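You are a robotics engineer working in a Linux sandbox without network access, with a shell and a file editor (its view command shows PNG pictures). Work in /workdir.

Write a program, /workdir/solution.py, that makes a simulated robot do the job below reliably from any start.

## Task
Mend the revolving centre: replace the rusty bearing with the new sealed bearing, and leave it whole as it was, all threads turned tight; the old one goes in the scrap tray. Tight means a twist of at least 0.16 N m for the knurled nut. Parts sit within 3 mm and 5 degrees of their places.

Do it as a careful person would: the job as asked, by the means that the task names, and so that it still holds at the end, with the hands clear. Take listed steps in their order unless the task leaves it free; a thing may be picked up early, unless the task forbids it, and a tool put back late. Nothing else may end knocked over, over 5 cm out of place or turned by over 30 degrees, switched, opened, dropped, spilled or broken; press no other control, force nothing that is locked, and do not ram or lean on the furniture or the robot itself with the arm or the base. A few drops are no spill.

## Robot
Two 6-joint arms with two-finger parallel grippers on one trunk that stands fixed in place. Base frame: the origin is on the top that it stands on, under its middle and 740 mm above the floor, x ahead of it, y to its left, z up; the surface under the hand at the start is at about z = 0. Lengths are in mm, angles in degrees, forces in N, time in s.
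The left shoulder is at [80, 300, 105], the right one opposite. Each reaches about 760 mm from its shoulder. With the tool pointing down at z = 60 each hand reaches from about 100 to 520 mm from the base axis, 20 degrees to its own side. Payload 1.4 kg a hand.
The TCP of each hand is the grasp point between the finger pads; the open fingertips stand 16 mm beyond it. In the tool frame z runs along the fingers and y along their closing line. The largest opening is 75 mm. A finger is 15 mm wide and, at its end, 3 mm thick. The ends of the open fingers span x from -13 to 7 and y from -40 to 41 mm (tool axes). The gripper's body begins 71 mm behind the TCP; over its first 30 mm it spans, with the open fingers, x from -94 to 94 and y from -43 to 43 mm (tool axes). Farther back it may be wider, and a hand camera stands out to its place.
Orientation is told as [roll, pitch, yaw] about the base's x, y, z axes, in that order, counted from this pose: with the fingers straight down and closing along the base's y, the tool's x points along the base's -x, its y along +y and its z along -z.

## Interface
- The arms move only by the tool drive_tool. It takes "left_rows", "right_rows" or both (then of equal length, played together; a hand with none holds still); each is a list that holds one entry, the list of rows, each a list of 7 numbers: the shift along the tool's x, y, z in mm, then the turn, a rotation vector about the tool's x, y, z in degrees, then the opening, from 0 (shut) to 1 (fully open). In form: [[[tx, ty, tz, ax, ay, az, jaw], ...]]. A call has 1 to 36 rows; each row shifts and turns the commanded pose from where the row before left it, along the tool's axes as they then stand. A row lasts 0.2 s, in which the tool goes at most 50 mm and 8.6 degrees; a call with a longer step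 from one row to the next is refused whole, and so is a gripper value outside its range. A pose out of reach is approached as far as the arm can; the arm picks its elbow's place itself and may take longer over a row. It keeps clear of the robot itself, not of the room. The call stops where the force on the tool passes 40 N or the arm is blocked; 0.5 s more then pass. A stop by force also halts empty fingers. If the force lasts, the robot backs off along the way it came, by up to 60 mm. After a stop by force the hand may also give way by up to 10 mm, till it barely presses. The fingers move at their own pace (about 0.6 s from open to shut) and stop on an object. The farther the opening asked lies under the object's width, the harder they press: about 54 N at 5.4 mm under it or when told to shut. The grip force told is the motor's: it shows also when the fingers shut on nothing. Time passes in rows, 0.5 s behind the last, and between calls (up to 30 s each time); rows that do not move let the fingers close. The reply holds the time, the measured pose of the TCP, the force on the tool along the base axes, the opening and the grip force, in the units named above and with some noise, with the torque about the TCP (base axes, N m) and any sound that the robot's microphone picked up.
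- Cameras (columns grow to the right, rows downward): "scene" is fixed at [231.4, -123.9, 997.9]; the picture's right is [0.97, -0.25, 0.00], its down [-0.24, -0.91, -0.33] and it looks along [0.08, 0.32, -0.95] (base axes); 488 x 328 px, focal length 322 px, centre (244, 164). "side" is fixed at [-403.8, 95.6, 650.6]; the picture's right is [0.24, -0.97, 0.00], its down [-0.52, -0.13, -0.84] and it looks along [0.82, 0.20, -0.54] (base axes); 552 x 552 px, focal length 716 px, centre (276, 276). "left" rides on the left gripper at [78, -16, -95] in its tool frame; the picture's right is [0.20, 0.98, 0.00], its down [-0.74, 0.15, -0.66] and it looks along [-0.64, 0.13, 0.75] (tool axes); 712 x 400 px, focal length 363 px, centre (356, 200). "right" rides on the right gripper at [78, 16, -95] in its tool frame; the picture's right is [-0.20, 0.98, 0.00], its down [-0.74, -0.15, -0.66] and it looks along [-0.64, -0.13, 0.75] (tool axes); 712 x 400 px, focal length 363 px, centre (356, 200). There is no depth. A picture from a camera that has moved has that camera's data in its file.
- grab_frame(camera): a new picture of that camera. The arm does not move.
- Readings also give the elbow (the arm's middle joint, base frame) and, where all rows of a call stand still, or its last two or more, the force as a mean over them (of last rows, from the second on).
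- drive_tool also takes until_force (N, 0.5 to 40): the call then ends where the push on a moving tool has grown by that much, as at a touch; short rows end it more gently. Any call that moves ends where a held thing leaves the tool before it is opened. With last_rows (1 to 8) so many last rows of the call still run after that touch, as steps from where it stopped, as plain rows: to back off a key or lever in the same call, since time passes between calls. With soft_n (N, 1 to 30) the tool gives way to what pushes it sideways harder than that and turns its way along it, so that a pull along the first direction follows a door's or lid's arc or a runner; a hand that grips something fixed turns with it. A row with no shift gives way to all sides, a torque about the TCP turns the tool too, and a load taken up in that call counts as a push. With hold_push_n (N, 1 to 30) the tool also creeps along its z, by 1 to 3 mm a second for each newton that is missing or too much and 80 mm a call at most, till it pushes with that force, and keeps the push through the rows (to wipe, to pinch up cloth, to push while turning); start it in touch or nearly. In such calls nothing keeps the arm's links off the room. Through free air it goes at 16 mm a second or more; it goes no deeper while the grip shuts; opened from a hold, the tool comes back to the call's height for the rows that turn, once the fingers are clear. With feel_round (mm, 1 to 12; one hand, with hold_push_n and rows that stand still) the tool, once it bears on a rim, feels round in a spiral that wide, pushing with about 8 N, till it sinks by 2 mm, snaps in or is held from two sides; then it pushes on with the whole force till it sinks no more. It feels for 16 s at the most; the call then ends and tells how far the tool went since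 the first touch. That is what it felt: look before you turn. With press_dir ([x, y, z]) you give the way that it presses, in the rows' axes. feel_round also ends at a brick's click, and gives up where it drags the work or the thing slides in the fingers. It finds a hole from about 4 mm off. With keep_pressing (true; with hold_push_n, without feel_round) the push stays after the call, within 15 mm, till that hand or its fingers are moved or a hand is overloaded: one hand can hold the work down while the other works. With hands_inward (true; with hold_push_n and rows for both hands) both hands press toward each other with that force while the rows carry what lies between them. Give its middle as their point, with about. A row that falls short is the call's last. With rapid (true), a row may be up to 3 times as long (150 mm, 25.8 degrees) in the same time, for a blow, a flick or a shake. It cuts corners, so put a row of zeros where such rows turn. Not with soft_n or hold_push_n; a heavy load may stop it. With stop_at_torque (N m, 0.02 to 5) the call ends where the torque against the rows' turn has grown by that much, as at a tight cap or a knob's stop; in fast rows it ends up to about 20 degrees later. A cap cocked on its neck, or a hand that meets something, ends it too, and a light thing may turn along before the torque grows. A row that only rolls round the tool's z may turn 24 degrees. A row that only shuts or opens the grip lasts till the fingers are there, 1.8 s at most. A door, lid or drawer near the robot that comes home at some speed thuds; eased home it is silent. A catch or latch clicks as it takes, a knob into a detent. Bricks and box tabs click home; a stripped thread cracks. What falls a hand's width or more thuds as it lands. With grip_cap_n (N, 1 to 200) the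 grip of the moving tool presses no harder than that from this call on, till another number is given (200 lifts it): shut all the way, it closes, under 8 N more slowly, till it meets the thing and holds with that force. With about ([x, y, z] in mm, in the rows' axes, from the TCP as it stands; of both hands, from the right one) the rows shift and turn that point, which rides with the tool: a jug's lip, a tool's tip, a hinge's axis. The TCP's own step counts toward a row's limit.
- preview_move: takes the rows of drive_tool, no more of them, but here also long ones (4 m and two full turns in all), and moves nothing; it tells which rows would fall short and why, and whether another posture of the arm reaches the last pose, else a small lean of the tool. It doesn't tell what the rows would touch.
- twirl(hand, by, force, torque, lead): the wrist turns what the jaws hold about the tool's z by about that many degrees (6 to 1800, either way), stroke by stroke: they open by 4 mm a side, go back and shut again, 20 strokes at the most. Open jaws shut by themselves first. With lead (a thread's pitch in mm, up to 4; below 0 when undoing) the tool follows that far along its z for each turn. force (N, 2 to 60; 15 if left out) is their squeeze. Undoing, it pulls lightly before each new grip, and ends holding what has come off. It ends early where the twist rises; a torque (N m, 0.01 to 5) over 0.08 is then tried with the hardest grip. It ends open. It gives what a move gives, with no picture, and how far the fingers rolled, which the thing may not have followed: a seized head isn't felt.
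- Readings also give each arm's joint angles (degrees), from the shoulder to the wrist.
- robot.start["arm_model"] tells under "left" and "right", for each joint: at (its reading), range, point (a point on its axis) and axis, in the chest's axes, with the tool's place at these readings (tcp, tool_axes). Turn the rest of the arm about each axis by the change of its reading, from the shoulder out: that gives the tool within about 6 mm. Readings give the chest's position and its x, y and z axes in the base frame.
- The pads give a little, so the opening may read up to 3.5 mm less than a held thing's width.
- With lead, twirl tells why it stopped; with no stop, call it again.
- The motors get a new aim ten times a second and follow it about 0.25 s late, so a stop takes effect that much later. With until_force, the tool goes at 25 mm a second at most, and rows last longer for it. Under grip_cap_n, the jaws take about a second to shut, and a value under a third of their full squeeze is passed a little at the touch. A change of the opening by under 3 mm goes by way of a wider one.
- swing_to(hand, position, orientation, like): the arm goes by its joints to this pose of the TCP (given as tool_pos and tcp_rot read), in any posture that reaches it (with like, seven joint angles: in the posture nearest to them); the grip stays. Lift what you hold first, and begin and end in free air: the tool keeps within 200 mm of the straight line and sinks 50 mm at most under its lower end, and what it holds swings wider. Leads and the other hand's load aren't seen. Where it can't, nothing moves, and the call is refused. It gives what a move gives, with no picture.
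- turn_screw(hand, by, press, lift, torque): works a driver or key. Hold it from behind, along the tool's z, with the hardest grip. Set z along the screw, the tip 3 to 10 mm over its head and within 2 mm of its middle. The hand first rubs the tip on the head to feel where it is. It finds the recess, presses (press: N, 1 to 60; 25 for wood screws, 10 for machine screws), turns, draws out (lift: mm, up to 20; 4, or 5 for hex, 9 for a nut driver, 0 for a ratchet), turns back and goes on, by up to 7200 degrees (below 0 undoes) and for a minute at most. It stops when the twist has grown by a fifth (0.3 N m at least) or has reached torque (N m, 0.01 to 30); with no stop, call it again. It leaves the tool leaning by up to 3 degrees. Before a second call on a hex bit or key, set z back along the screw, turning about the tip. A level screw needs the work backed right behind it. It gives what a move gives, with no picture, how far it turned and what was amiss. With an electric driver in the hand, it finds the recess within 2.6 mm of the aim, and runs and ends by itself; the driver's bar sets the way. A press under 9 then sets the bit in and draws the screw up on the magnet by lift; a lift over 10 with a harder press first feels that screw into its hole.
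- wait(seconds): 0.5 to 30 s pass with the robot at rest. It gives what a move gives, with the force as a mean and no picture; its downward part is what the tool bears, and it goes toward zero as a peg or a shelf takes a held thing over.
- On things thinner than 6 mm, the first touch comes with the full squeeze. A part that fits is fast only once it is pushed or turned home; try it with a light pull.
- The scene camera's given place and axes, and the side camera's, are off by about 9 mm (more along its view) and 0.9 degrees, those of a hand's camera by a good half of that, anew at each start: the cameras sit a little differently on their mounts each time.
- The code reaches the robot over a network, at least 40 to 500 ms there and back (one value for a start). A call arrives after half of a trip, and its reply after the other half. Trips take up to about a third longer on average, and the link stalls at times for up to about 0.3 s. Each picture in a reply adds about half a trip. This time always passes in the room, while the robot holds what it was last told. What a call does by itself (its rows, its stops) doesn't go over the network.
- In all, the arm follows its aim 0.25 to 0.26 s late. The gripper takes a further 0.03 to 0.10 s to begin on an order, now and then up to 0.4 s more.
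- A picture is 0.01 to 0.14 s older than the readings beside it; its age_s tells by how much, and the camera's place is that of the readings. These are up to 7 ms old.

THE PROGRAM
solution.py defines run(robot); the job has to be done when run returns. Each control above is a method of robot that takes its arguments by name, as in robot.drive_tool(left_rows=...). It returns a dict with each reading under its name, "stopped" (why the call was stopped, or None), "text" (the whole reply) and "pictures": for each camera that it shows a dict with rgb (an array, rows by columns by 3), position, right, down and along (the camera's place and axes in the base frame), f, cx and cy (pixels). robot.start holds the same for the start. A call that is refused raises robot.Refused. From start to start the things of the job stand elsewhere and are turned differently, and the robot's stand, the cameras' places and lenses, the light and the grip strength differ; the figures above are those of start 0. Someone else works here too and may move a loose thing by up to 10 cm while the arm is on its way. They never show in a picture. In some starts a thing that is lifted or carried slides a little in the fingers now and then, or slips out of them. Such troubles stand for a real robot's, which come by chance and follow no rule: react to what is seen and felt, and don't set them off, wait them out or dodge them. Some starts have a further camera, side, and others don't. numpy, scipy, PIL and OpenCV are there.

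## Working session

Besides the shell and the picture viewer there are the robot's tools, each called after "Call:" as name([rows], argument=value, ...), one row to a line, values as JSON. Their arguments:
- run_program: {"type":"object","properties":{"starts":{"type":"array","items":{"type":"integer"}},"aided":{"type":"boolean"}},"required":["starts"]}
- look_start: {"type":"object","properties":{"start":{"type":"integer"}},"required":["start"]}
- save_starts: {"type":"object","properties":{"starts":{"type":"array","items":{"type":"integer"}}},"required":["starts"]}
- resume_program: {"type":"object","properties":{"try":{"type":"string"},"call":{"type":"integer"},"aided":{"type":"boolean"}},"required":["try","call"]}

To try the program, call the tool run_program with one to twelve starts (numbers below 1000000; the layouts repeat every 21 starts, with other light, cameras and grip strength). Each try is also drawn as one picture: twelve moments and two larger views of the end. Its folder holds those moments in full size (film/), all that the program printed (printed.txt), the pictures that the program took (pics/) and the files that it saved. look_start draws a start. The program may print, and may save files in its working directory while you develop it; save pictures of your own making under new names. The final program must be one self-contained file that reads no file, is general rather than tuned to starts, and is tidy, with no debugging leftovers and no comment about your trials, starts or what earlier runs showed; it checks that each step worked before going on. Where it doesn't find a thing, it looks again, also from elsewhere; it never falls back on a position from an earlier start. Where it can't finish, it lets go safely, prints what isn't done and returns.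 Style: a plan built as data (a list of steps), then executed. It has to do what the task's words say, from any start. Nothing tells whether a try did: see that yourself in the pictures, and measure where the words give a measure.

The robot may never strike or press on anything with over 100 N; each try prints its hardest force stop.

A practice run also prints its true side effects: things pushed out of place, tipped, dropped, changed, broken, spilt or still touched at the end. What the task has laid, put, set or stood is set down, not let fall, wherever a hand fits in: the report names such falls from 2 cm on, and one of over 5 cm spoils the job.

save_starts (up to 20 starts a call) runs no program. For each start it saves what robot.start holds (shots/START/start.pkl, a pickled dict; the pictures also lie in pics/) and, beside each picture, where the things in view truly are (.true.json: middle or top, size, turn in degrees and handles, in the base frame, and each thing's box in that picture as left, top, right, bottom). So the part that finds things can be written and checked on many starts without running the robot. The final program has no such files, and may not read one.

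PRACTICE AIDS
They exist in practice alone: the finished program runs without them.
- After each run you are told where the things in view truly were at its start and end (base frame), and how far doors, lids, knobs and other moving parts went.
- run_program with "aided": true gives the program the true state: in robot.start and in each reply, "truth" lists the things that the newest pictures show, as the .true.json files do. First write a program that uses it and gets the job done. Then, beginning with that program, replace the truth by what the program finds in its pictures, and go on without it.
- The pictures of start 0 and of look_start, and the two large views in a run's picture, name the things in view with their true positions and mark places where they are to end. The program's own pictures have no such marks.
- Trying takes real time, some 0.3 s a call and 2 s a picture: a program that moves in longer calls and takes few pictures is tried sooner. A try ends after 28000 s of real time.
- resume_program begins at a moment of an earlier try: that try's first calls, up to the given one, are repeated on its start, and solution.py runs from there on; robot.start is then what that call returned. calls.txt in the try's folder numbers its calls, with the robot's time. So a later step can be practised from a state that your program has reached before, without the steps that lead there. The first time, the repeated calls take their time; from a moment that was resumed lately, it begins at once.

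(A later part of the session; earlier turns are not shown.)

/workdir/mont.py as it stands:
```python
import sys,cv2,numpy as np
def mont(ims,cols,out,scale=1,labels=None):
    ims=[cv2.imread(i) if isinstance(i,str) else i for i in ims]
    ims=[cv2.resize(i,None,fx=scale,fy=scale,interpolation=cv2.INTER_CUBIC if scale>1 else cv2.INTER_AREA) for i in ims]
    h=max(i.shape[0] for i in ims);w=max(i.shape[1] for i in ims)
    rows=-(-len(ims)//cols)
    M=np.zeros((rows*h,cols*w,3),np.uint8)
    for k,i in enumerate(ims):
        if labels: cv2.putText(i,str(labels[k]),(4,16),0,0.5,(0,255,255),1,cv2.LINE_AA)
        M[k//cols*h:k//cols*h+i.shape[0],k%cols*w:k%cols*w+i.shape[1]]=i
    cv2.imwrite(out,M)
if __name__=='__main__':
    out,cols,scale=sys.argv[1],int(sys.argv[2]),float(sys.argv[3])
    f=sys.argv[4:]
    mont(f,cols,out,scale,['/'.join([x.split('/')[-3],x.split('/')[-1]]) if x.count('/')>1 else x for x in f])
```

View /workdir/v/a.png

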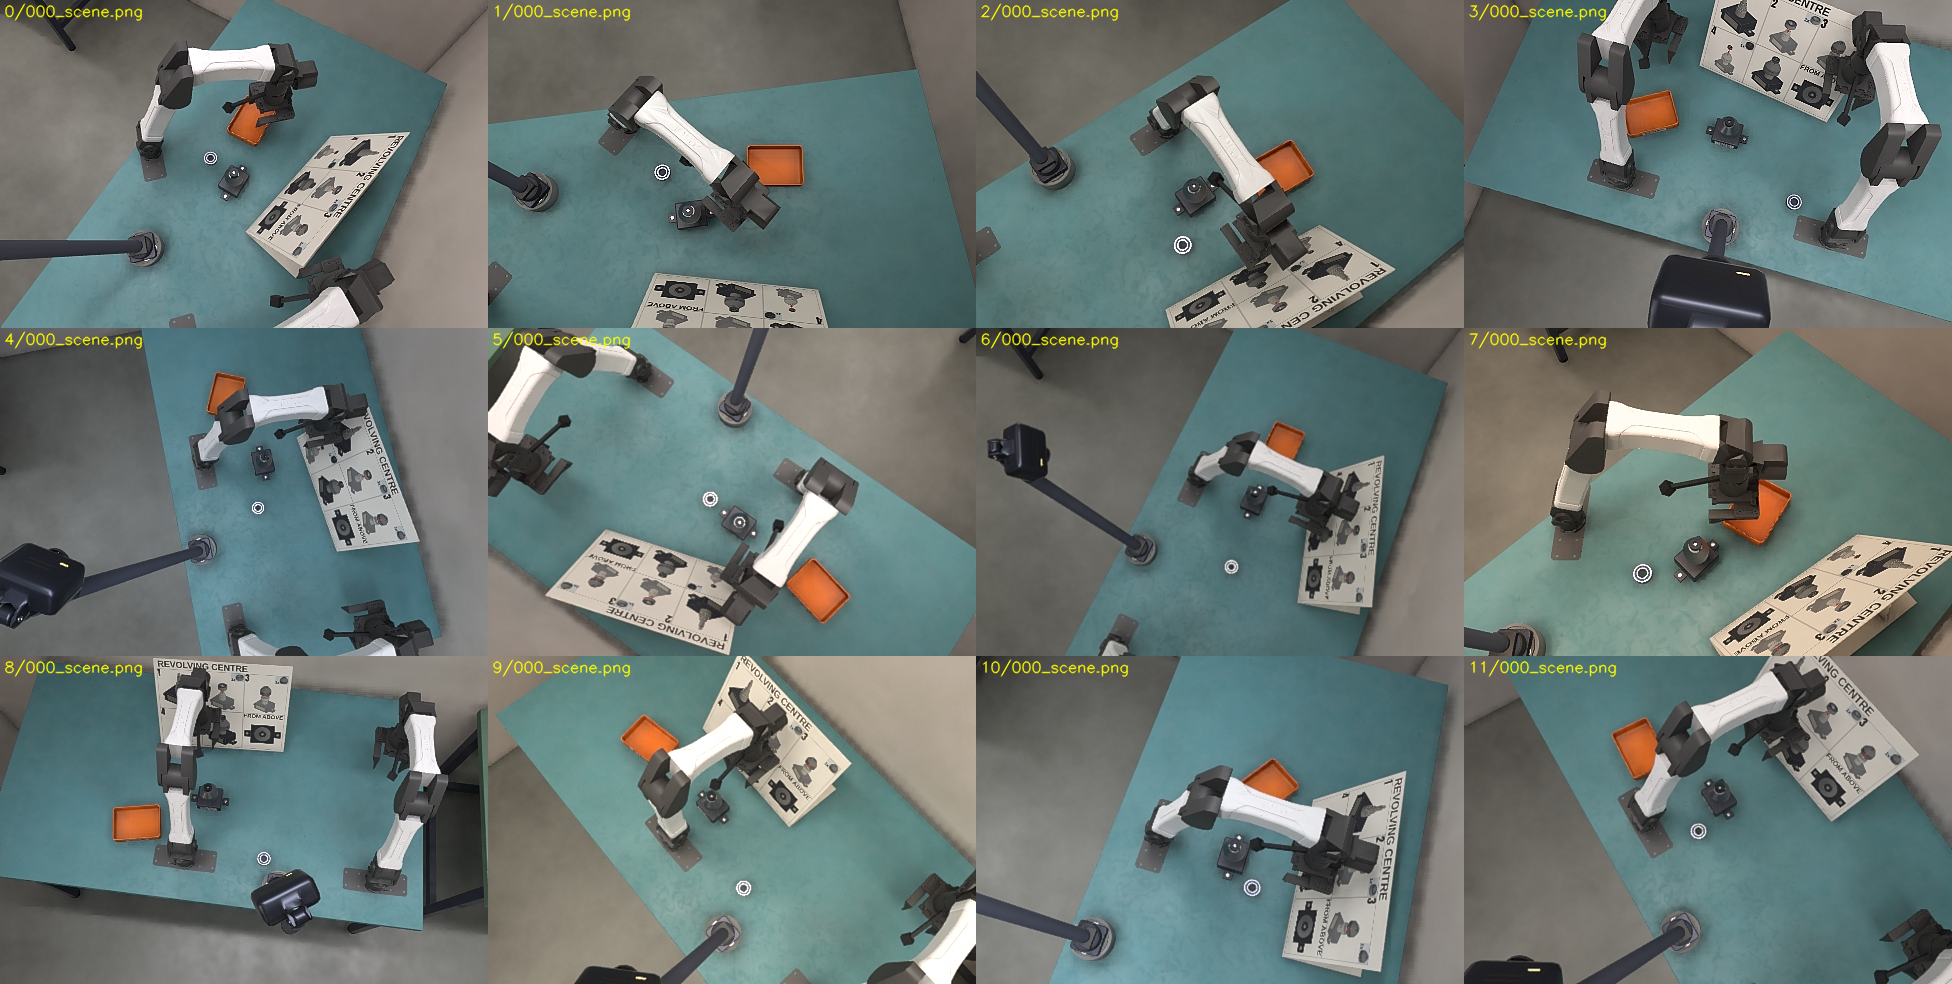

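View /workdir/v/b.png

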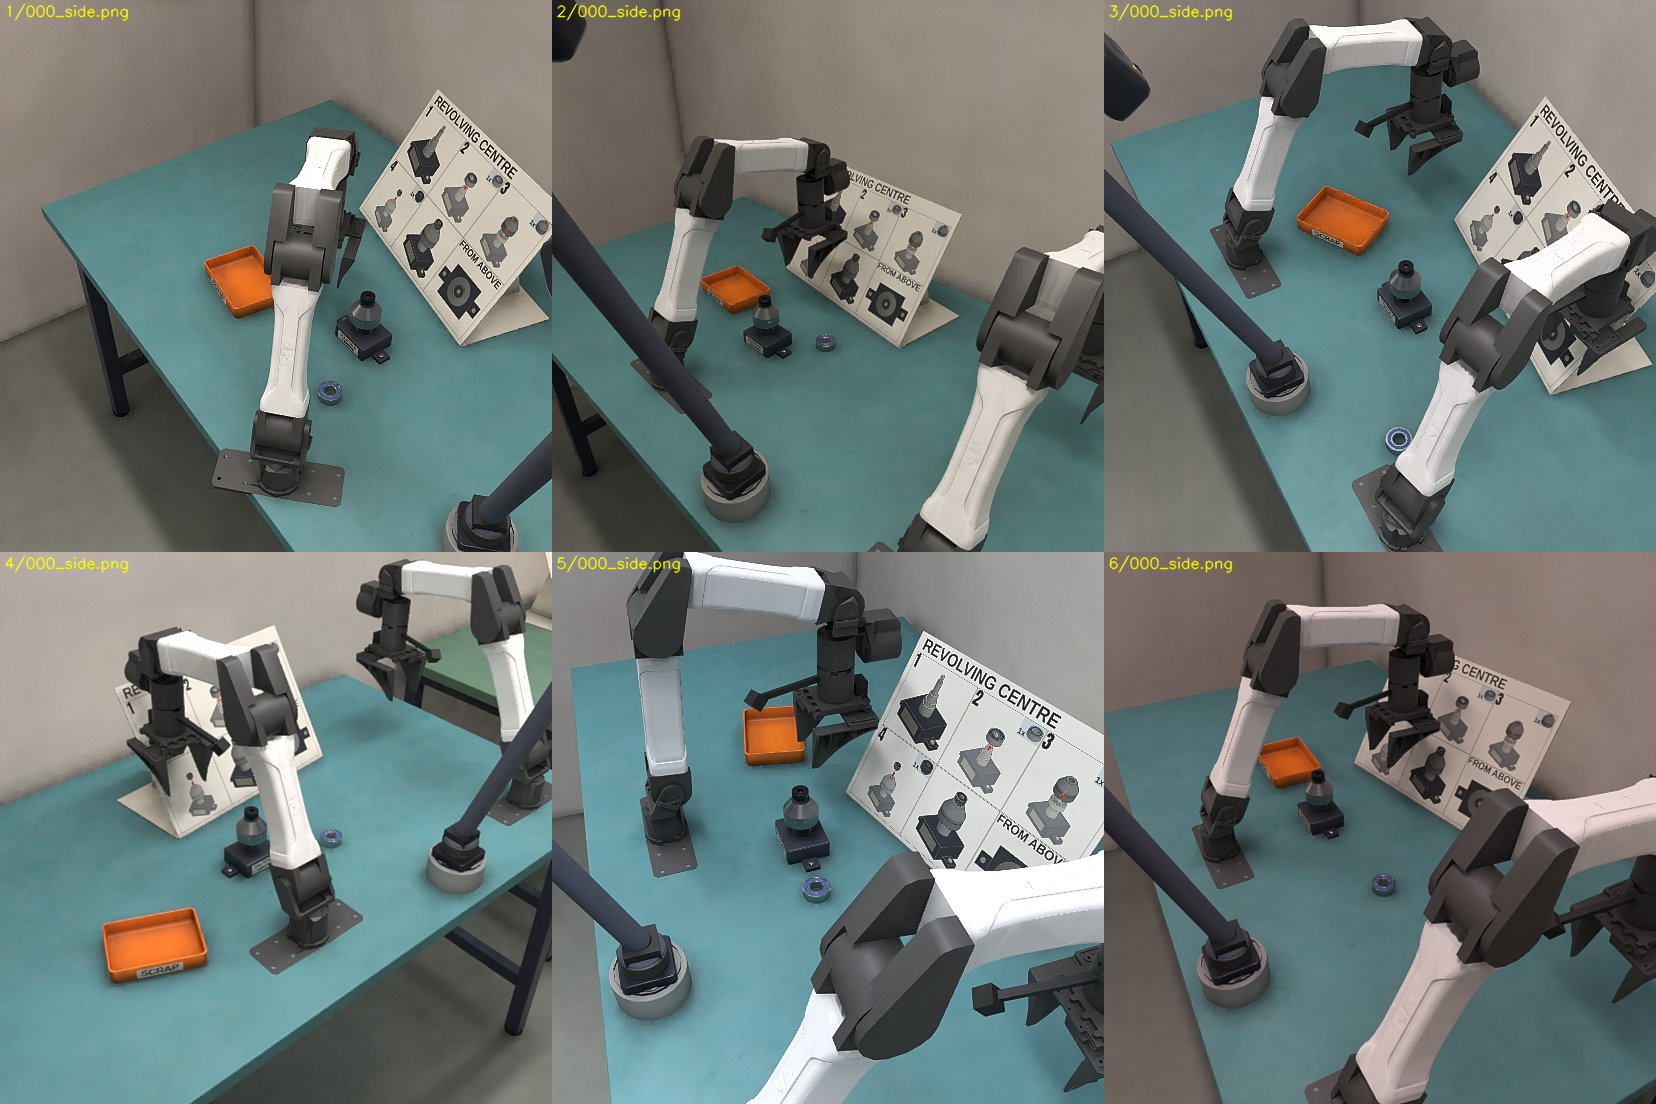

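```bash
cd /workdir; python3 -c "
import cv2
a=cv2.imread('shots/5/pics/000_side.png')[70:370,210:552]
cv2.imwrite('v/a.png',cv2.resize(a,None,fx=4,fy=4,interpolation=cv2.INTER_CUBIC))"; python3 mont.py v/b.png 3 0.8 shots/{2,4,6,9,10,12,17,19,20}/pics/000_left.png
```

```text
(no output)
```

View /workdir/v/a.png

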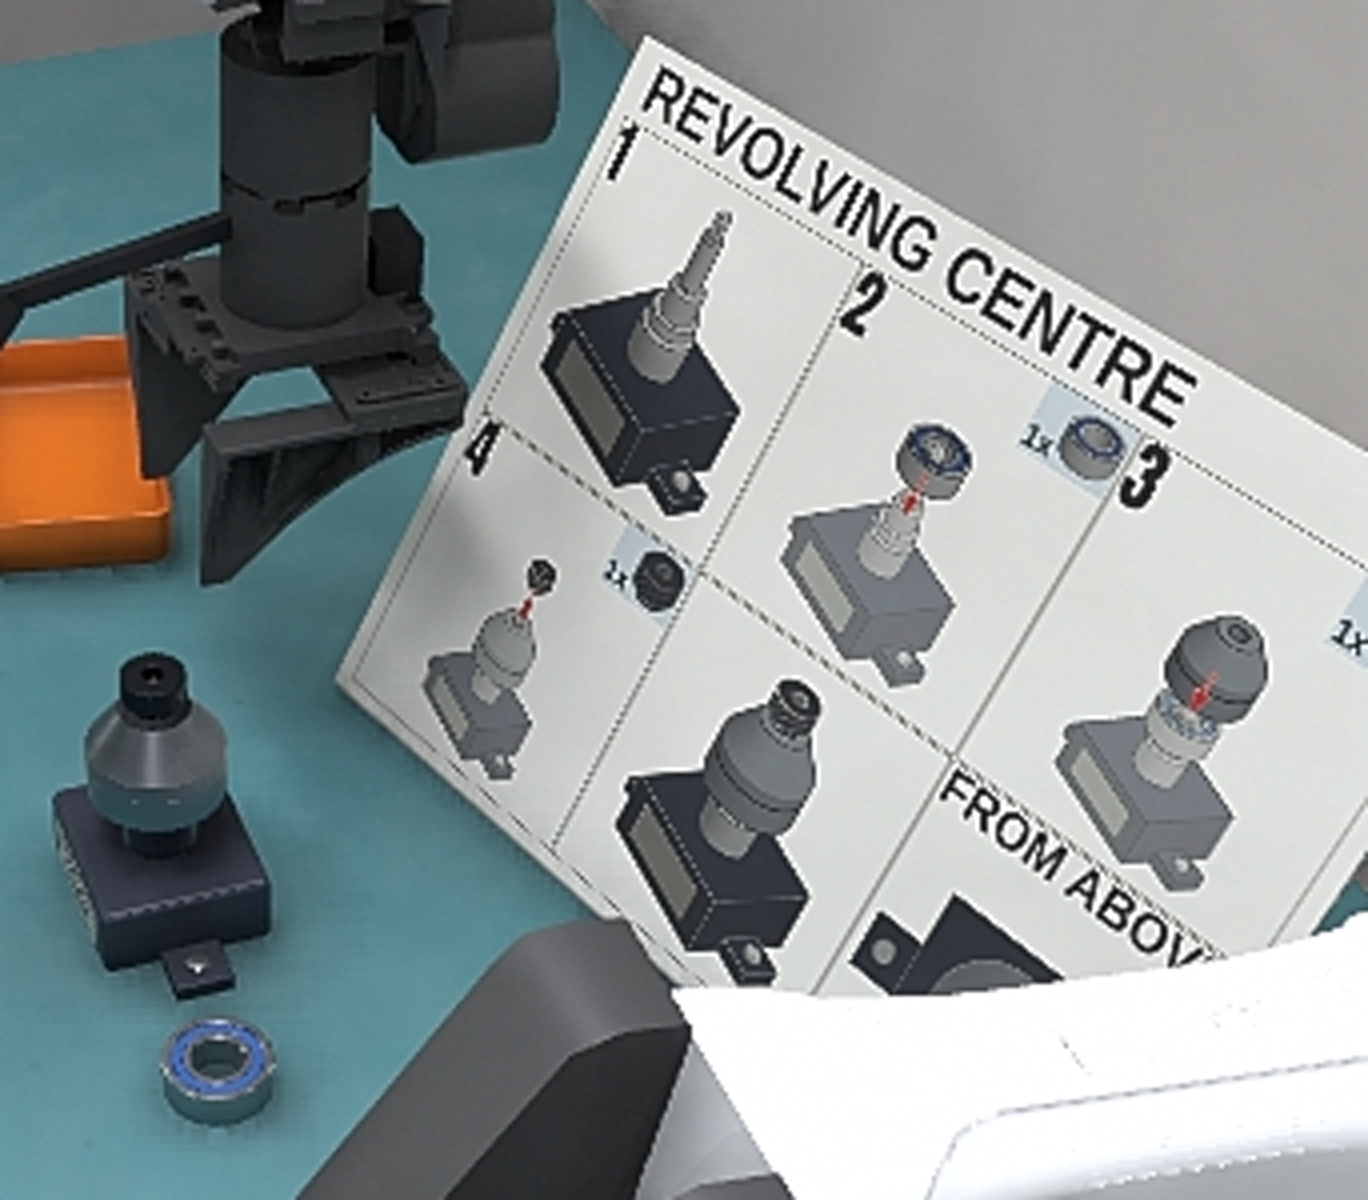

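View /workdir/v/b.png

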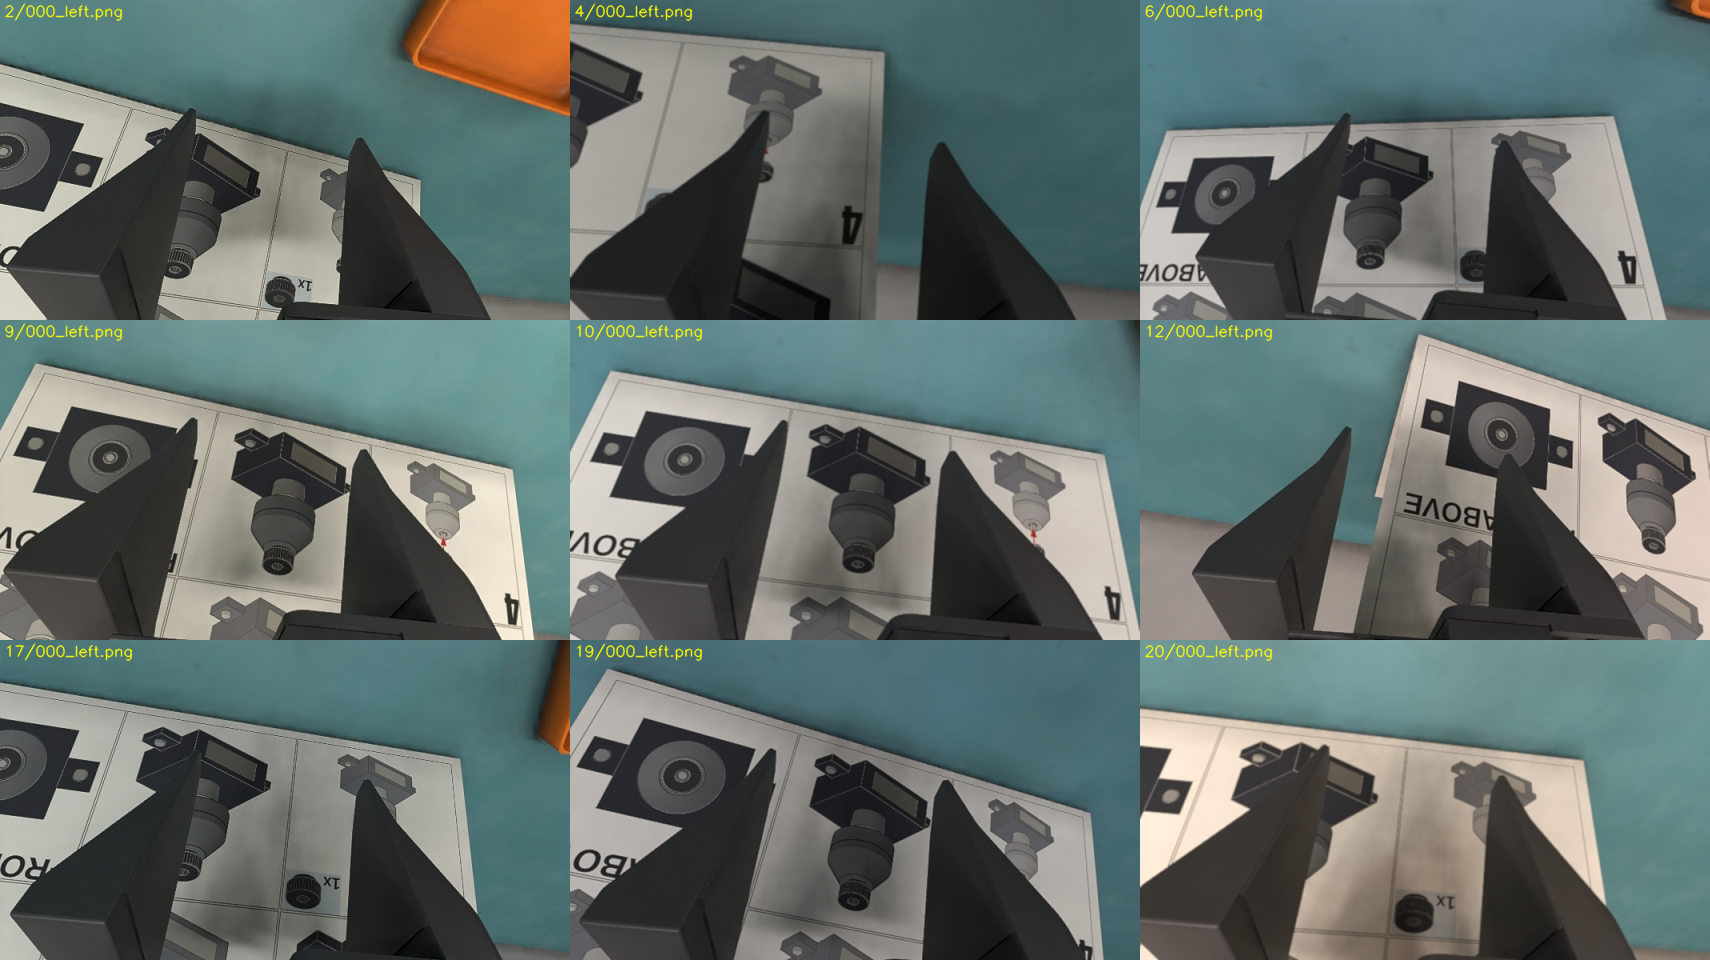

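```bash
cd /workdir; mkdir -p dev; cat > dev/kin.py <<'E'
import numpy as np
from scipy.spatial.transform import Rotation as Rot
DOWN=np.diag([-1.,1,-1])
def rot_of(rpy): return Rot.from_euler('xyz',rpy,degrees=True).as_matrix()@DOWN
def rpy_of(R): return Rot.from_matrix(R@DOWN).as_euler('xyz',degrees=True)
def expm(v): return Rot.from_rotvec(v,degrees=True).as_matrix()
def logm(R): return Rot.from_matrix(R).as_rotvec(degrees=True)
class Model:
    def __init__(s,start,side):
        m=start['arm_model'][side]
        s.at=np.array(m['at']);s.range=np.array(m['range']);s.pt=np.array(m['point'])+start['chest position'];s.ax=np.array(m['axis'])
        s.tcp=np.array(m['tcp'])+start['chest position'];s.R=Rot.from_matrix(np.array(m['tool_axes']).T).as_matrix()
    def fk(s,q,jac=False):
        R=np.eye(3);t=np.zeros(3);P=[];A=[]
        for i in range(7):
            P.append(R@s.pt[i]+t);A.append(R@s.ax[i])
            Ri=expm(s.ax[i]*(q[i]-s.at[i]))
            t=t+R@(s.pt[i]-Ri@s.pt[i]);R=R@Ri
        p=R@s.tcp+t;R=R@s.R
        if not jac: return p,R
        A=np.array(A);J=np.vstack([np.cross(A,p-np.array(P)).T*np.pi/180,A.T])
        return p,R,J
    def ik(s,p,R,q=None):
        q=s.at.copy() if q is None else np.array(q,float)
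        for _ in range(60):
            a,b,J=s.fk(q,True)
            e=np.r_[p-a,logm(R@b.T)]
            if abs(e).max()<.02: return q
            d=np.linalg.lstsq(J,e,rcond=1e-4)[0]
            q+=d*min(1,20/abs(d).max())
        return None
E
cd dev; python3 -c "
from kin import *
import pickle
np.set_printoptions(precision=1,suppress=True,linewidth=200)
d=pickle.load(open('../shots/0/start.pkl','rb'))
m=Model(d,'left')
for r in [80,100,130,155,180,205,250,300,325,350,400,450,480,500,520]:
    ok=[]
    for z in range(0,260,5):
        q=m.ik(np.array([60+r,300,z]),DOWN)
        if q is not None and (q>=m.range[:,0]-1e-3).all() and (q<=m.range[:,1]+1e-3).all(): ok.append(z)
    print(r,ok[:1],ok[-1:],m.ik(np.array([60+r,300,15]),DOWN),m.ik(np.array([60+r,300,115]),DOWN))
"

```

```text
80 [0] [135] [ -0.1 -31.1   0.  152.4  58.7  90.   -0.1] [ -0.1 -33.7   0.  130.5  83.2  90.   -0.1]
100 [0] [145] [ -0.1 -25.1  -0.  149.5  55.6  90.   -0.1] [ -0.1 -28.9   0.  128.3  80.5  90.   -0.1]
130 [0] [160] [ -0.1 -16.8   0.  144.6  52.2  90.   -0.1] [ -0.1 -21.8   0.  124.4  77.4  90.   -0.1]
155 [0] [170] [ -0.1 -10.5  -0.  140.   50.5  90.   -0.1] [ -0.1 -16.1   0.  120.7  75.4  90.   -0.1]
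180 [0] [175] [ -0.1  -4.7  -0.  135.1  49.6  90.   -0.1] [ -0.1 -10.5  -0.  116.4  74.1  90.   -0.1]
205 [0] [175] [ -0.1   0.9   0.  129.7  49.4  90.   -0.1] [ -0.1  -5.    0.  111.7  73.3  90.   -0.1]
250 [0] [175] [ -0.   10.2   0.  119.3  50.5  90.   -0. ] [ -0.    4.8  -0.  101.9  73.3  90.   -0. ]
300 [0] [165] [ -0.   20.3   0.  106.3  53.5  90.   -0. ] [-0.  15.8  0.  88.9 75.3 90.  -0. ]
325 [0] [155] [-0.  25.3 -0.  99.  55.7 90.  -0. ] [-0.  21.5 -0.  81.2 77.3 90.  -0. ]
350 [0] [145] [-0.  30.5  0.  91.1 58.4 90.  -0. ] [-0.  27.6  0.  72.5 79.9 90.  -0. ]
400 [0] [110] [-0.  41.8 -0.  72.6 65.6 90.  -0. ] [-0.  42.3  0.  48.8 88.8 90.  -0. ]
450 [0] [50] [-0.  57.2 -0.  45.  77.8 90.  -0. ] None
480 [] [] None None
500 [] [] None None
520 [] [] None None
```

```bash
cd /workdir; cat > dev/e1.py <<'E'
import time,os,pickle
np.set_printoptions(precision=1,suppress=True,linewidth=200)
def rows_to(p,R,p2,R2,jaw,step=25,ang=6):
    rv=logm(R.T@R2);n=max(1,int(np.ceil(max(np.linalg.norm(p2-p)/step,np.linalg.norm(rv)/ang))))
    rows=[]
    for i in range(n):
        rows.append([*(R.T@(p2-p)/n),*(rv/n),jaw]);R=R@expm(rv/n)
    return [[float(v) for v in r] for r in rows]
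def run(robot):
    print(os.getcwd(),[a for a in dir(robot) if not a.startswith('_')])
    print(robot.start.get('truth'))
    r=robot.start
    p=np.array(r['left_tool_pos']);R=rot_of(r['left_tcp_rot'])
    def go(p2,rpy,jaw=1,still=0,**k):
        nonlocal p,R,r
        p2=np.array(p2,float);R2=rot_of(rpy)
        t=time.time()
        r=robot.drive_tool(left_rows=[rows_to(p,R,p2,R2,jaw)+[[0,0,0,0,0,0,jaw]]*still],**k)
        p,R=p2,R2
        print('cmd',p,rpy,'err',r['left_tool_pos']-p,r['left_tcp_rot'],'F',r['left_ft_force'],r['left_wrist_torque'],r['left_joint angles'],r['t'],r['stopped'],list(r['pictures']),round(time.time()-t,1))
    go([330,290,155],[0,0,0])
    print(r['text']);print(r.keys())
    go([330,290,155],[0,0,0])
    go([330,290,155],[0,0,0],still=5)
    go([293,131,160],[0,0,-36])
    go([293,131,160],[0,0,-36])
    f=robot.grab_frame(camera='left');print(f['text'],f.keys(),f.get('truth'))
    f=robot.grab_frame(camera='side')
    for d in [1,2,3,4,6,8,6,4,3,2,1,0,-2,-4,0]:
        go([293+d,131,160],[0,0,-36])
    for d in [1,2,3,4,6,8,6,4,3,2,1,0]:
        go([293,131,160-d],[0,0,-36])
    go([293,131,140],[0,0,-36])
    f=robot.grab_frame(camera='left')
    go([293,131,140],[0,0,54])
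    f=robot.grab_frame(camera='left')
    go([293,131,140],[0,0,-100])
    f=robot.grab_frame(camera='left')
    go([293,131,140],[0,0,-36])
    go([293,131,115],[0,0,-36])
    f=robot.grab_frame(camera='left')
    f=robot.grab_frame(camera='side')
    go([293,131,160],[0,0,-36])
    go([240,224,160],[0,0,-36])
    go([240,224,80],[0,0,0])
    for j in [1,.6,.3,0]:
        go([240,224,80],[0,0,0],j,2);print(r['left_grip_width'],r['left_grasp_force'])
        f=robot.grab_frame(camera='left')
    print(robot.preview_move(left_rows=[[[0,0,-200,0,0,0,1]]]))
E
cat dev/kin.py dev/e1.py > solution.py
```

```text
(no output)
```

Call:
run_program(starts=[0], aided=true)

```text
start 0: the program ran to its end; ended at 56 s after 56 calls; force stops 0; side effects: none; picture: runs/003_start0/film.png
truly, at the start (base frame, mm): sealed bearing middle [240.0, 224.0, 8.0], turned 142.0 degrees; cone head middle [293.0, 131.0, 79.0], turned -135.0 degrees; knurled nut middle [293.0, 131.0, 108.0], turned -135.0 degrees; scrap top [401.0, 318.0, 4.0], turned -132.0 degrees; scrap tray middle [401.0, 318.0, 15.0], turned -132.0 degrees; leaflet middle [518.0, 10.0, 133.0], turned -147.0 degrees
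truly, at the end (base frame, mm): sealed bearing middle [240.0, 224.0, 8.0], turned 142.0 degrees; cone head middle [293.0, 131.0, 79.0], turned -135.0 degrees; knurled nut middle [293.0, 131.0, 108.0], turned -135.0 degrees; scrap top [401.0, 318.0, 4.0], turned -132.0 degrees; scrap tray middle [401.0, 318.0, 15.0], turned -132.0 degrees; leaflet middle [518.0, 10.0, 133.0], turned -147.0 degrees
0.8, 0.8, 0.8] [0.02, 0.06, -0.08] [36.5, 12.2, 0.0, 92.2, 75.8, 89.5, -0.4] 44.9 None [] 0.4
cmd [293. 131. 160.] [0, 0, -36] err [ 0.3 -4.8  0.4] [-0.5, -2.0, -36.7] F [-3.1, 2.2, -1.5] [-0.05, -0.04, -0.03] [36.4, 12.6, 0.0, 82.2, 83.3, 89.5, -0.3] 46.3 None [] 0.7
cmd [240. 224. 160.] [0, 0, -36] err [-0.2 -4.9  0.8] [-0.3, 0.0, -35.2] F [2.1, -2.4, 1.9] [0.0, 0.01, 0.02] [26.0, -6.4, 0.0, 102.4, 84.0, 89.7, -9.2] 47.9 None [] 1.7
cmd [240. 224.  80.] [0, 0, 0] err [-2.2 -0.1  2.2] [-0.1, 0.7, -1.8] F [1.3, -1.1, 1.8] [-0.01, 0.05, 0.0] [19.1, -6.6, 0.0, 120.7, 66.5, 89.7, 17.3] 49.7 None [] 1.1
cmd [240. 224.  80.] [0, 0, 0] err [ 0.8 -2.4  1.7] [-0.3, -0.1, -0.8] F [1.5, -0.9, 1.5] [0.0, 0.04, -0.05] [19.1, -6.6, 0.0, 120.8, 65.7, 89.7, 18.4] 51.0 None [] 0.6
75.1 0.1
cmd [240. 224.  80.] [0, 0, 0] err [ 0.7 -2.6  1.6] [-0.3, -0.1, -0.4] F [1.7, 0.0, 0.6] [0.0, 0.05, -0.04] [19.1, -6.6, 0.0, 120.8, 65.7, 89.8, 18.7] 52.5 None [] 1.2
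45.2 0.1
cmd [240. 224.  80.] [0, 0, 0] err [ 0.7 -2.3  1.6] [-0.3, 0.0, -0.4] F [1.2, -0.8, 1.0] [0.03, -0.01, 0.05] [19.0, -6.6, 0.0, 120.8, 65.7, 89.7, 18.7] 54.2 None [] 0.8
23.0 0.1
cmd [240. 224.  80.] [0, 0, 0] err [ 0.5 -2.6  1.5] [-0.2, 0.0, -0.4] F [0.3, 0.3, 1.0] [-0.02, 0.05, -0.05] [19.2, -6.6, 0.0, 120.9, 65.7, 89.8, 18.7] 55.8 None [] 0.9
0.0 41.1
{'stopped': None, 'text': 'left hand would fall short: row 1 (row 1: joint 4 at its end (1 is at the shoulder); short by 101.0 mm and 0.0 degrees; no clear posture reaches the last pose from here)', 'left hand would fall short': 'row 1 (row 1: joint 4 at its end (1 is at the shoulder); short by 101.0 mm and 0.0 degrees; no clear posture reaches the last pose from here)', 'truth': [{'name': 'sealed bearing', 'centre': [240.0, 224.0, 8.0], 'size': [42.0, 42.0, 16.0], 'yaw': 142.0, 'tilt': 0, 'foot_top_z': [0.0, 16.0]}, {'name': 'cone head', 'centre': [293.0, 131.0, 79.0], 'size': [55.0, 55.0, 40.0], 'yaw': -135.0, 'tilt': 0, 'foot_top_z': [59.0, 99.0]}, {'name': 'knurled nut', 'centre': [293.0, 131.0, 108.0], 'size': [26.0, 26.0, 16.0], 'yaw': -135.0, 'tilt': 0, 'foot_top_z': [100.0, 116.0]}, {'name': 'scrap', 'top': [401.0, 318.0, 4.0], 'size': [144.0, 104.0], 'yaw': -132.0}, {'name': 'scrap tray', 'centre': [401.0, 318.0, 15.0], 'size': [150.0, 110.0, 30.0], 'yaw': -132.0, 'tilt': 0, 'foot_top_z': [0.0, 30.0]}, {'name': 'leaflet', 'centre': [518.0, 10.0, 133.0], 'size': [420.0, 193.0, 265.0], 'yaw': -147.0, 'tilt': 0, 'foot_top_z': [0.0, 265.0]}], 'pictures': {}}
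```

```bash
cd /workdir/runs/003_start0; ls . pics film; cut -c1-260 printed.txt | head -70; head -5 calls.txt | cut -c1-200
```

```text
.:
calls.txt
film
film.png
pics
printed.txt
solution.py

film:
00_0s.png
01_6s.png
02_12s.png
03_17s.png
04_22s.png
05_27s.png
06_27s.png
07_35s.png
08_41s.png
09_46s.png
10_53s.png
11_56s.png

pics:
000_left.json
000_left.png
000_right.json
000_right.png
000_scene.json
000_scene.png
000_side.json
000_side.png
007_left.json
007_left.png
008_side.json
008_side.png
041_left.json
041_left.png
044_left.json
044_left.png
047_left.json
047_left.png
050_left.json
050_left.png
051_side.json
051_side.png
057_left.json
057_left.png
060_left.json
060_left.png
062_left.json
062_left.png
064_left.json
064_left.png
/workdir/runs/003_start0 ['Refused', 'start']
[{'name': 'sealed bearing', 'centre': [240.0, 224.0, 8.0], 'size': [42.0, 42.0, 16.0], 'yaw': 142.0, 'tilt': 0, 'foot_top_z': [0.0, 16.0]}, {'name': 'cone head', 'centre': [293.0, 131.0, 79.0], 'size': [55.0, 55.0, 40.0], 'yaw': -135.0, 'tilt': 0, 'foot_top_z'
cmd [330. 290. 155.] [0, 0, 0] err [ 6.2  0.8 -1.3] [-0.6, -0.5, -0.1] F [3.3, 0.3, 2.0] [-0.06, -0.06, -0.04] [1.3, 10.4, 0.0, 86.6, 82.5, 89.4, 1.2] 1.4 None [] 0.7
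t: 1.4
left_tool_pos: [336.2, 290.8, 153.7]
left_tcp_rot: [-0.6, -0.5, -0.1]
left_ft_force: [3.3, 0.3, 2.0]
left_wrist_torque: [-0.06, -0.06, -0.04]
left_grip_width: 75.1
left_grasp_force: 0.1
left_joint angles: [1.3, 10.4, 0.0, 86.6, 82.5, 89.4, 1.2]
left_elbow: [126.0, 297.9, 362.7]
right_tool_pos: [388.3, -219.6, 122.0]
right_tcp_rot: [0.3, 1.2, 0.4]
right_ft_force: [0.0, 0.9, -0.6]
right_wrist_torque: [-0.03, -0.01, -0.03]
right_grip_width: 75.0
right_grasp_force: 0.1
right_joint angles: [12.0, 25.6, 0.0, 74.1, 81.4, 89.5, 11.6]
right_elbow: [189.8, -273.4, 342.5]
left joints allow a turn about the tool's z of: [120.0, -120.0]
chest position: [-0.0, -0.2, 105.1]
chest axes: [[1.0, 0.0, 0.0], [0.0, 1.0, 0.0], [0.0, 0.0, 1.0]]
dict_keys(['stopped', 'text', 't', 'left_tool_pos', 'left_tcp_rot', 'left_ft_force', 'left_wrist_torque', 'left_grip_width', 'left_grasp_force', 'left_joint angles', 'left_elbow', 'right_tool_pos', 'right_tcp_rot', 'right_ft_force', 'right_wrist_torque', 'righ
cmd [330. 290. 155.] [0, 0, 0] err [ 5.3  0.7 -1.5] [-0.6, -0.3, -0.1] F [3.2, 1.0, 1.5] [-0.02, -0.05, -0.04] [1.4, 10.4, 0.0, 86.7, 82.6, 89.4, 1.3] 2.2 None [] 0.4
cmd [330. 290. 155.] [0, 0, 0] err [ 5.1  0.6 -1.6] [-0.6, -0.3, -0.1] F [3.5, 0.2, 1.6] [-0.02, -0.03, -0.07] [1.4, 10.4, 0.0, 86.8, 82.6, 89.4, 1.3] 4.1 None [] 0.6
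cmd [293. 131. 160.] [0, 0, -36] err [-1.6  0.3 -2. ] [-0.8, -0.5, -34.8] F [-2.5, 1.3, -2.5] [-0.08, 0.0, 0.04] [35.6, 12.8, 0.0, 82.7, 84.0, 89.3, 0.7] 6.1 None [] 1.0
cmd [293. 131. 160.] [0, 0, -36] err [-2.7  1.1 -1.4] [-0.7, -0.2, -35.2] F [-2.9, 1.9, -2.1] [-0.04, 0.0, 0.06] [35.6, 12.9, 0.0, 82.5, 84.4, 89.3, 0.4] 7.0 None [] 0.5
taken dict_keys(['stopped', 'text', 'taken', 'truth', 'pictures']) [{'name': 'sealed bearing', 'centre': [240.0, 224.0, 8.0], 'size': [42.0, 42.0, 16.0], 'yaw': 142.0, 'tilt': 0, 'foot_top_z': [0.0, 16.0]}, {'name': 'cone head', 'centre': [293.0, 131.0, 79.0],
cmd [294. 131. 160.] [0, 0, -36] err [-2.5  0.2 -1.3] [-0.7, -0.2, -35.2] F [-3.8, 3.2, -3.2] [-0.06, 0.0, 0.05] [35.6, 13.2, 0.0, 82.1, 84.5, 89.3, 0.4] 8.2 None [] 0.4
cmd [295. 131. 160.] [0, 0, -36] err [-2.5 -0.3 -1.1] [-0.7, -0.2, -35.3] F [-4.4, 2.6, -2.6] [-0.04, 0.07, 0.07] [35.6, 13.4, 0.0, 81.8, 84.6, 89.3, 0.3] 9.1 None [] 0.4
cmd [296. 131. 160.] [0, 0, -36] err [-3.4 -0.3 -1.1] [-0.7, -0.2, -35.3] F [-3.7, 2.5, -3.0] [-0.04, 0.03, 0.01] [35.6, 13.4, 0.0, 81.8, 84.6, 89.3, 0.3] 9.9 None [] 0.4
cmd [297. 131. 160.] [0, 0, -36] err [-3.5 -0.4 -0.8] [-0.7, -0.2, -35.4] F [-4.3, 2.3, -3.5] [-0.1, -0.01, 0.04] [35.5, 13.6, 0.0, 81.5, 84.7, 89.3, 0.1] 10.7 None [] 0.4
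cmd [299. 131. 160.] [0, 0, -36] err [-2.7 -1.3 -0.4] [-0.7, -0.3, -35.4] F [-4.6, 2.4, -2.1] [-0.06, -0.01, 0.05] [35.4, 14.2, 0.0, 80.6, 84.9, 89.3, 0.0] 11.6 None [] 0.4
cmd [301. 131. 160.] [0, 0, -36] err [-4.4 -0.9 -0.7] [-0.7, -0.2, -35.5] F [-4.9, 1.7, -2.4] [-0.04, 0.01, 0.09] [35.3, 14.3, 0.0, 80.6, 84.9, 89.3, -0.2] 12.4 None [] 0.6
cmd [299. 131. 160.] [0, 0, -36] err [-2.7 -1.1 -0.6] [-0.7, -0.2, -35.6] F [-2.7, 1.1, -1.0] [-0.09, 0.03, 0.01] [35.4, 14.3, 0.0, 80.6, 84.9, 89.3, -0.2] 13.2 None [] 0.6
cmd [297. 131. 160.] [0, 0, -36] err [-0.8 -1.7 -0.5] [-0.7, -0.3, -35.7] F [-1.0, 0.6, -0.6] [-0.05, 0.04, 0.02] [35.5, 14.3, 0.0, 80.6, 84.9, 89.3, -0.2] 14.1 None [] 0.4
cmd [296. 131. 160.] [0, 0, -36] err [-0.3 -2.  -0.5] [-0.7, -0.2, -35.8] F [-0.2, 0.0, 0.3] [-0.01, 0.01, 0.0] [35.6, 14.3, 0.0, 80.6, 84.9, 89.3, -0.2] 14.9 None [] 0.5
cmd [295. 131. 160.] [0, 0, -36] err [ 0.6 -2.1 -0.5] [-0.7, -0.2, -35.8] F [0.8, 0.2, -0.2] [-0.04, 0.03, 0.02] [35.6, 14.3, 0.0, 80.6, 84.9, 89.3, -0.2] 15.7 None [] 0.6
cmd [294. 131. 160.] [0, 0, -36] err [ 1.5 -2.2 -0.5] [-0.7, -0.3, -35.8] F [0.9, -0.1, 1.9] [-0.03, -0.01, 0.0] [35.6, 14.3, 0.0, 80.6, 84.9, 89.3, -0.2] 16.6 None [] 0.4
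cmd [293. 131. 160.] [0, 0, -36] err [ 2.1 -2.1 -0.7] [-0.7, -0.2, -35.8] F [2.8, -1.1, 2.2] [-0.05, 0.0, 0.02] [35.7, 14.2, 0.0, 80.7, 84.9, 89.3, -0.2] 17.4 None [] 0.7
cmd [291. 131. 160.] [0, 0, -36] err [ 2.8 -1.9 -1.9] [-0.7, 0.2, -35.9] F [3.4, -2.6, 1.1] [-0.04, 0.02, -0.03] [35.8, 14.2, 0.0, 81.1, 84.9, 89.3, -0.1] 18.3 None [] 0.5
cmd [289. 131. 160.] [0, 0, -36] err [ 3.7 -1.7 -2.7] [-0.7, 0.4, -36.0] F [4.0, -1.8, 1.2] [-0.04, 0.02, -0.05] [35.9, 14.2, 0.0, 81.3, 85.0, 89.3, -0.1] 19.1 None [] 0.4
cmd [293. 131. 160.] [0, 0, -36] err [-0.2 -1.5 -2.9] [-0.7, 0.4, -36.0] F [0.4, 0.7, 0.8] [-0.07, 0.02, -0.02] [35.9, 14.2, 0.0, 81.3, 84.9, 89.3, -0.2] 19.9 None [] 0.4
cmd [293. 131. 159.] [0, 0, -36] err [-0.2 -1.5 -1.9] [-0.7, 0.4, -36.0] F [1.1, 0.3, 0.5] [-0.07, 0.0, -0.04] [35.8, 14.2, 0.0, 81.3, 84.9, 89.3, -0.2] 20.8 None [] 0.4
cmd [293. 131. 158.] [0, 0, -36] err [ 0.1 -1.5 -0.9] [-0.7, 0.4, -36.0] F [0.5, -0.2, 0.5] [-0.04, 0.02, -0.01] [35.8, 14.2, 0.0, 81.3, 84.9, 89.3, -0.2] 21.6 None [] 0.4
cmd [293. 131. 157.] [0, 0, -36] err [ 0.2 -1.5  0. ] [-0.7, 0.4, -36.0] F [1.2, -2.0, 1.1] [-0.03, 0.03, -0.01] [35.8, 14.2, 0.0, 81.3, 84.9, 89.3, -0.2] 22.4 None [] 0.6
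cmd [293. 131. 156.] [0, 0, -36] err [-0.3 -1.4  0.1] [-0.7, 0.5, -36.0] F [2.3, -1.3, 1.2] [-0.01, 0.02, 0.01] [35.8, 14.2, 0.0, 81.6, 84.8, 89.3, -0.2] 23.3 None [] 0.6
cmd [293. 131. 154.] [0, 0, -36] err [-0.5 -1.1 -0.7] [-0.7, 0.7, -36.0] F [2.4, -1.7, 2.6] [-0.07, 0.06, 0.01] [35.8, 14.2, 0.0, 82.2, 84.2, 89.3, -0.2] 24.1 None [] 0.5
cmd [293. 131. 152.] [0, 0, -36] err [-0.4 -1.3 -0.7] [-0.7, 0.7, -36.0] F [3.2, -1.5, 0.7] [0.04, 0.08, 0.0] [35.8, 14.2, 0.0, 82.7, 83.8, 89.3, -0.2] 24.9 None [] 0.4
cmd [293. 131. 154.] [0, 0, -36] err [-0.3 -1.3 -3.4] [-0.7, 0.7, -36.0] F [1.4, -0.8, 0.4] [-0.06, 0.03, -0.05] [35.8, 14.2, 0.0, 82.9, 83.6, 89.3, -0.2] 25.8 None [] 0.4
cmd [293. 131. 156.] [0, 0, -36] err [-0.6 -1.1 -5.3] [-0.7, 0.8, -36.0] F [-0.9, -0.7, -1.4] [-0.05, -0.04, -0.02] [35.8, 14.2, 0.0, 82.9, 83.7, 89.3, -0.2] 26.6 None [] 0.5
cmd [293. 131. 157.] [0, 0, -36] err [-1.2 -0.7 -5.9] [-0.7, 0.9, -36.0] F [0.7, -0.9, -1.6] [-0.03, 0.01, -0.04] [35.8, 14.2, 0.0, 82.9, 83.9, 89.3, -0.2] 27.4 None [] 0.4
cmd [293. 131. 158.] [0, 0, -36] err [-1.6 -0.4 -7. ] [-0.7, 1.1, -36.0] F [-0.9, 0.9, -2.4] [-0.01, -0.04, 0.01] [35.9, 14.2, 0.0, 82.8, 84.0, 89.3, -0.1] 28.3 None [] 0.8
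cmd [293. 131. 159.] [0, 0, -36] err [-1.8 -0.3 -6. ] [-0.7, 1.0, -36.0] F [-1.6, 0.9, -2.4] [-0.05, -0.01, -0.01] [35.9, 14.2, 0.0, 82.4, 84.4, 89.3, -0.2] 29.1 None [] 0.6
cmd [293. 131. 160.] [0, 0, -36] err [-1.7 -0.3 -6.2] [-0.7, 1.0, -36.0] F [-1.9, 0.8, -0.9] [-0.05, 0.02, -0.01] [35.8, 14.2, 0.0, 82.2, 84.6, 89.3, -0.2] 29.9 None [] 0.6
cmd [293. 131. 140.] [0, 0, -36] err [-2.5  0.1 -1.7] [-0.7, 1.6, -36.0] F [2.1, -1.2, 1.2] [-0.04, 0.09, -0.02] [35.9, 14.2, 0.0, 85.9, 81.5, 89.3, -0.1] 30.8 None [] 0.7
cmd [293. 131. 140.] [0, 0, 54] err [-1.3 -3.6 -1.1] [0.8, 0.7, 52.3] F [3.7, -2.5, 1.4] [-0.02, 0.06, -0.02] [27.7, 5.3, 0.0, 96.0, 79.6, 89.5, 80.0] 34.7 None [] 2.4
cmd [293. 131. 140.] [0, 0, -100] err [-0.2  0.2 -2.7] [-0.9, -0.1, -97.7] F [3.9, -1.3, 2.6] [0.0, 0.05, -0.03] [42.8, 9.1, 0.0, 91.9, 79.7, 89.4, -54.9] 40.9 None [] 3.3
cmd [293. 131. 140.] [0, 0, -36] err [-3.9 -0.5  0.3] [-0.5, -0.4, -38.0] F [-4.0, 3.1, -2.7] [-0.02, 0.0, 0.0] [36.5, 12.2, 0.0, 87.5, 80.0, 89.5, -1.6] 44.0 None [] 1.9
cmd [293. 131. 115.] [0, 0, -36] err [-5.7 -0.3  5.2] [-0.5, 0.1, -36.9] F [0.8, 0.8, 0.8] [0.02, 0.06, -0.08] [36.5, 12.2, 0.0, 92.2, 75.8, 89.5, -0.4] 44.9 None [] 0.4
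cmd [293. 131. 160.] [0, 0, -36] err [ 0.3 -4.8  0.4] [-0.5, -2.0, -36.7] F [-3.1, 2.2, -1.5] [-0.05, -0.04, -0.03] [36.4, 12.6, 0.0, 82.2, 83.3, 89.5, -0.3] 46.3 None [] 0.7
cmd [240. 224. 160.] [0, 0, -36] err [-0.2 -4.9  0.8] [-0.3, 0.0, -35.2] F [2.1, -2.4, 1.9] [0.0, 0.01, 0.02] [26.0, -6.4, 0.0, 102.4, 84.0, 89.7, -9.2] 47.9 None [] 1.7
cmd [240. 224.  80.] [0, 0, 0] err [-2.2 -0.1  2.2] [-0.1, 0.7, -1.8] F [1.3, -1.1, 1.8] [-0.01, 0.05, 0.0] [19.1, -6.6, 0.0, 120.7, 66.5, 89.7, 17.3] 49.7 None [] 1.1
cmd [240. 224.  80.] [0, 0, 0] err [ 0.8 -2.4  1.7] [-0.3, -0.1, -0.8] F [1.5, -0.9, 1.5] [0.0, 0.04, -0.05] [19.1, -6.6, 0.0, 120.8, 65.7, 89.7, 18.4] 51.0 None [] 0.6
75.1 0.1
cmd [240. 224.  80.] [0, 0, 0] err [ 0.7 -2.6  1.6] [-0.3, -0.1, -0.4] F [1.7, 0.0, 0.6] [0.0, 0.05, -0.04] [19.1, -6.6, 0.0, 120.8, 65.7, 89.8, 18.7] 52.5 None [] 1.2
45.2 0.1
cmd [240. 224.  80.] [0, 0, 0] err [ 0.7 -2.3  1.6] [-0.3, 0.0, -0.4] F [1.2, -0.8, 1.0] [0.03, -0.01, 0.05] [19.0, -6.6, 0.0, 120.8, 65.7, 89.7, 18.7] 54.2 None [] 0.8
23.0 0.1
1 1.4 s drive_tool
2 2.2 s drive_tool
3 4.1 s drive_tool
4 6.1 s drive_tool
5 7.0 s drive_tool
```

```bash
cd /workdir; python3 mont.py v/a.png 3 0.9 runs/003_start0/pics/*left.png
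```

```text
(no output)
```

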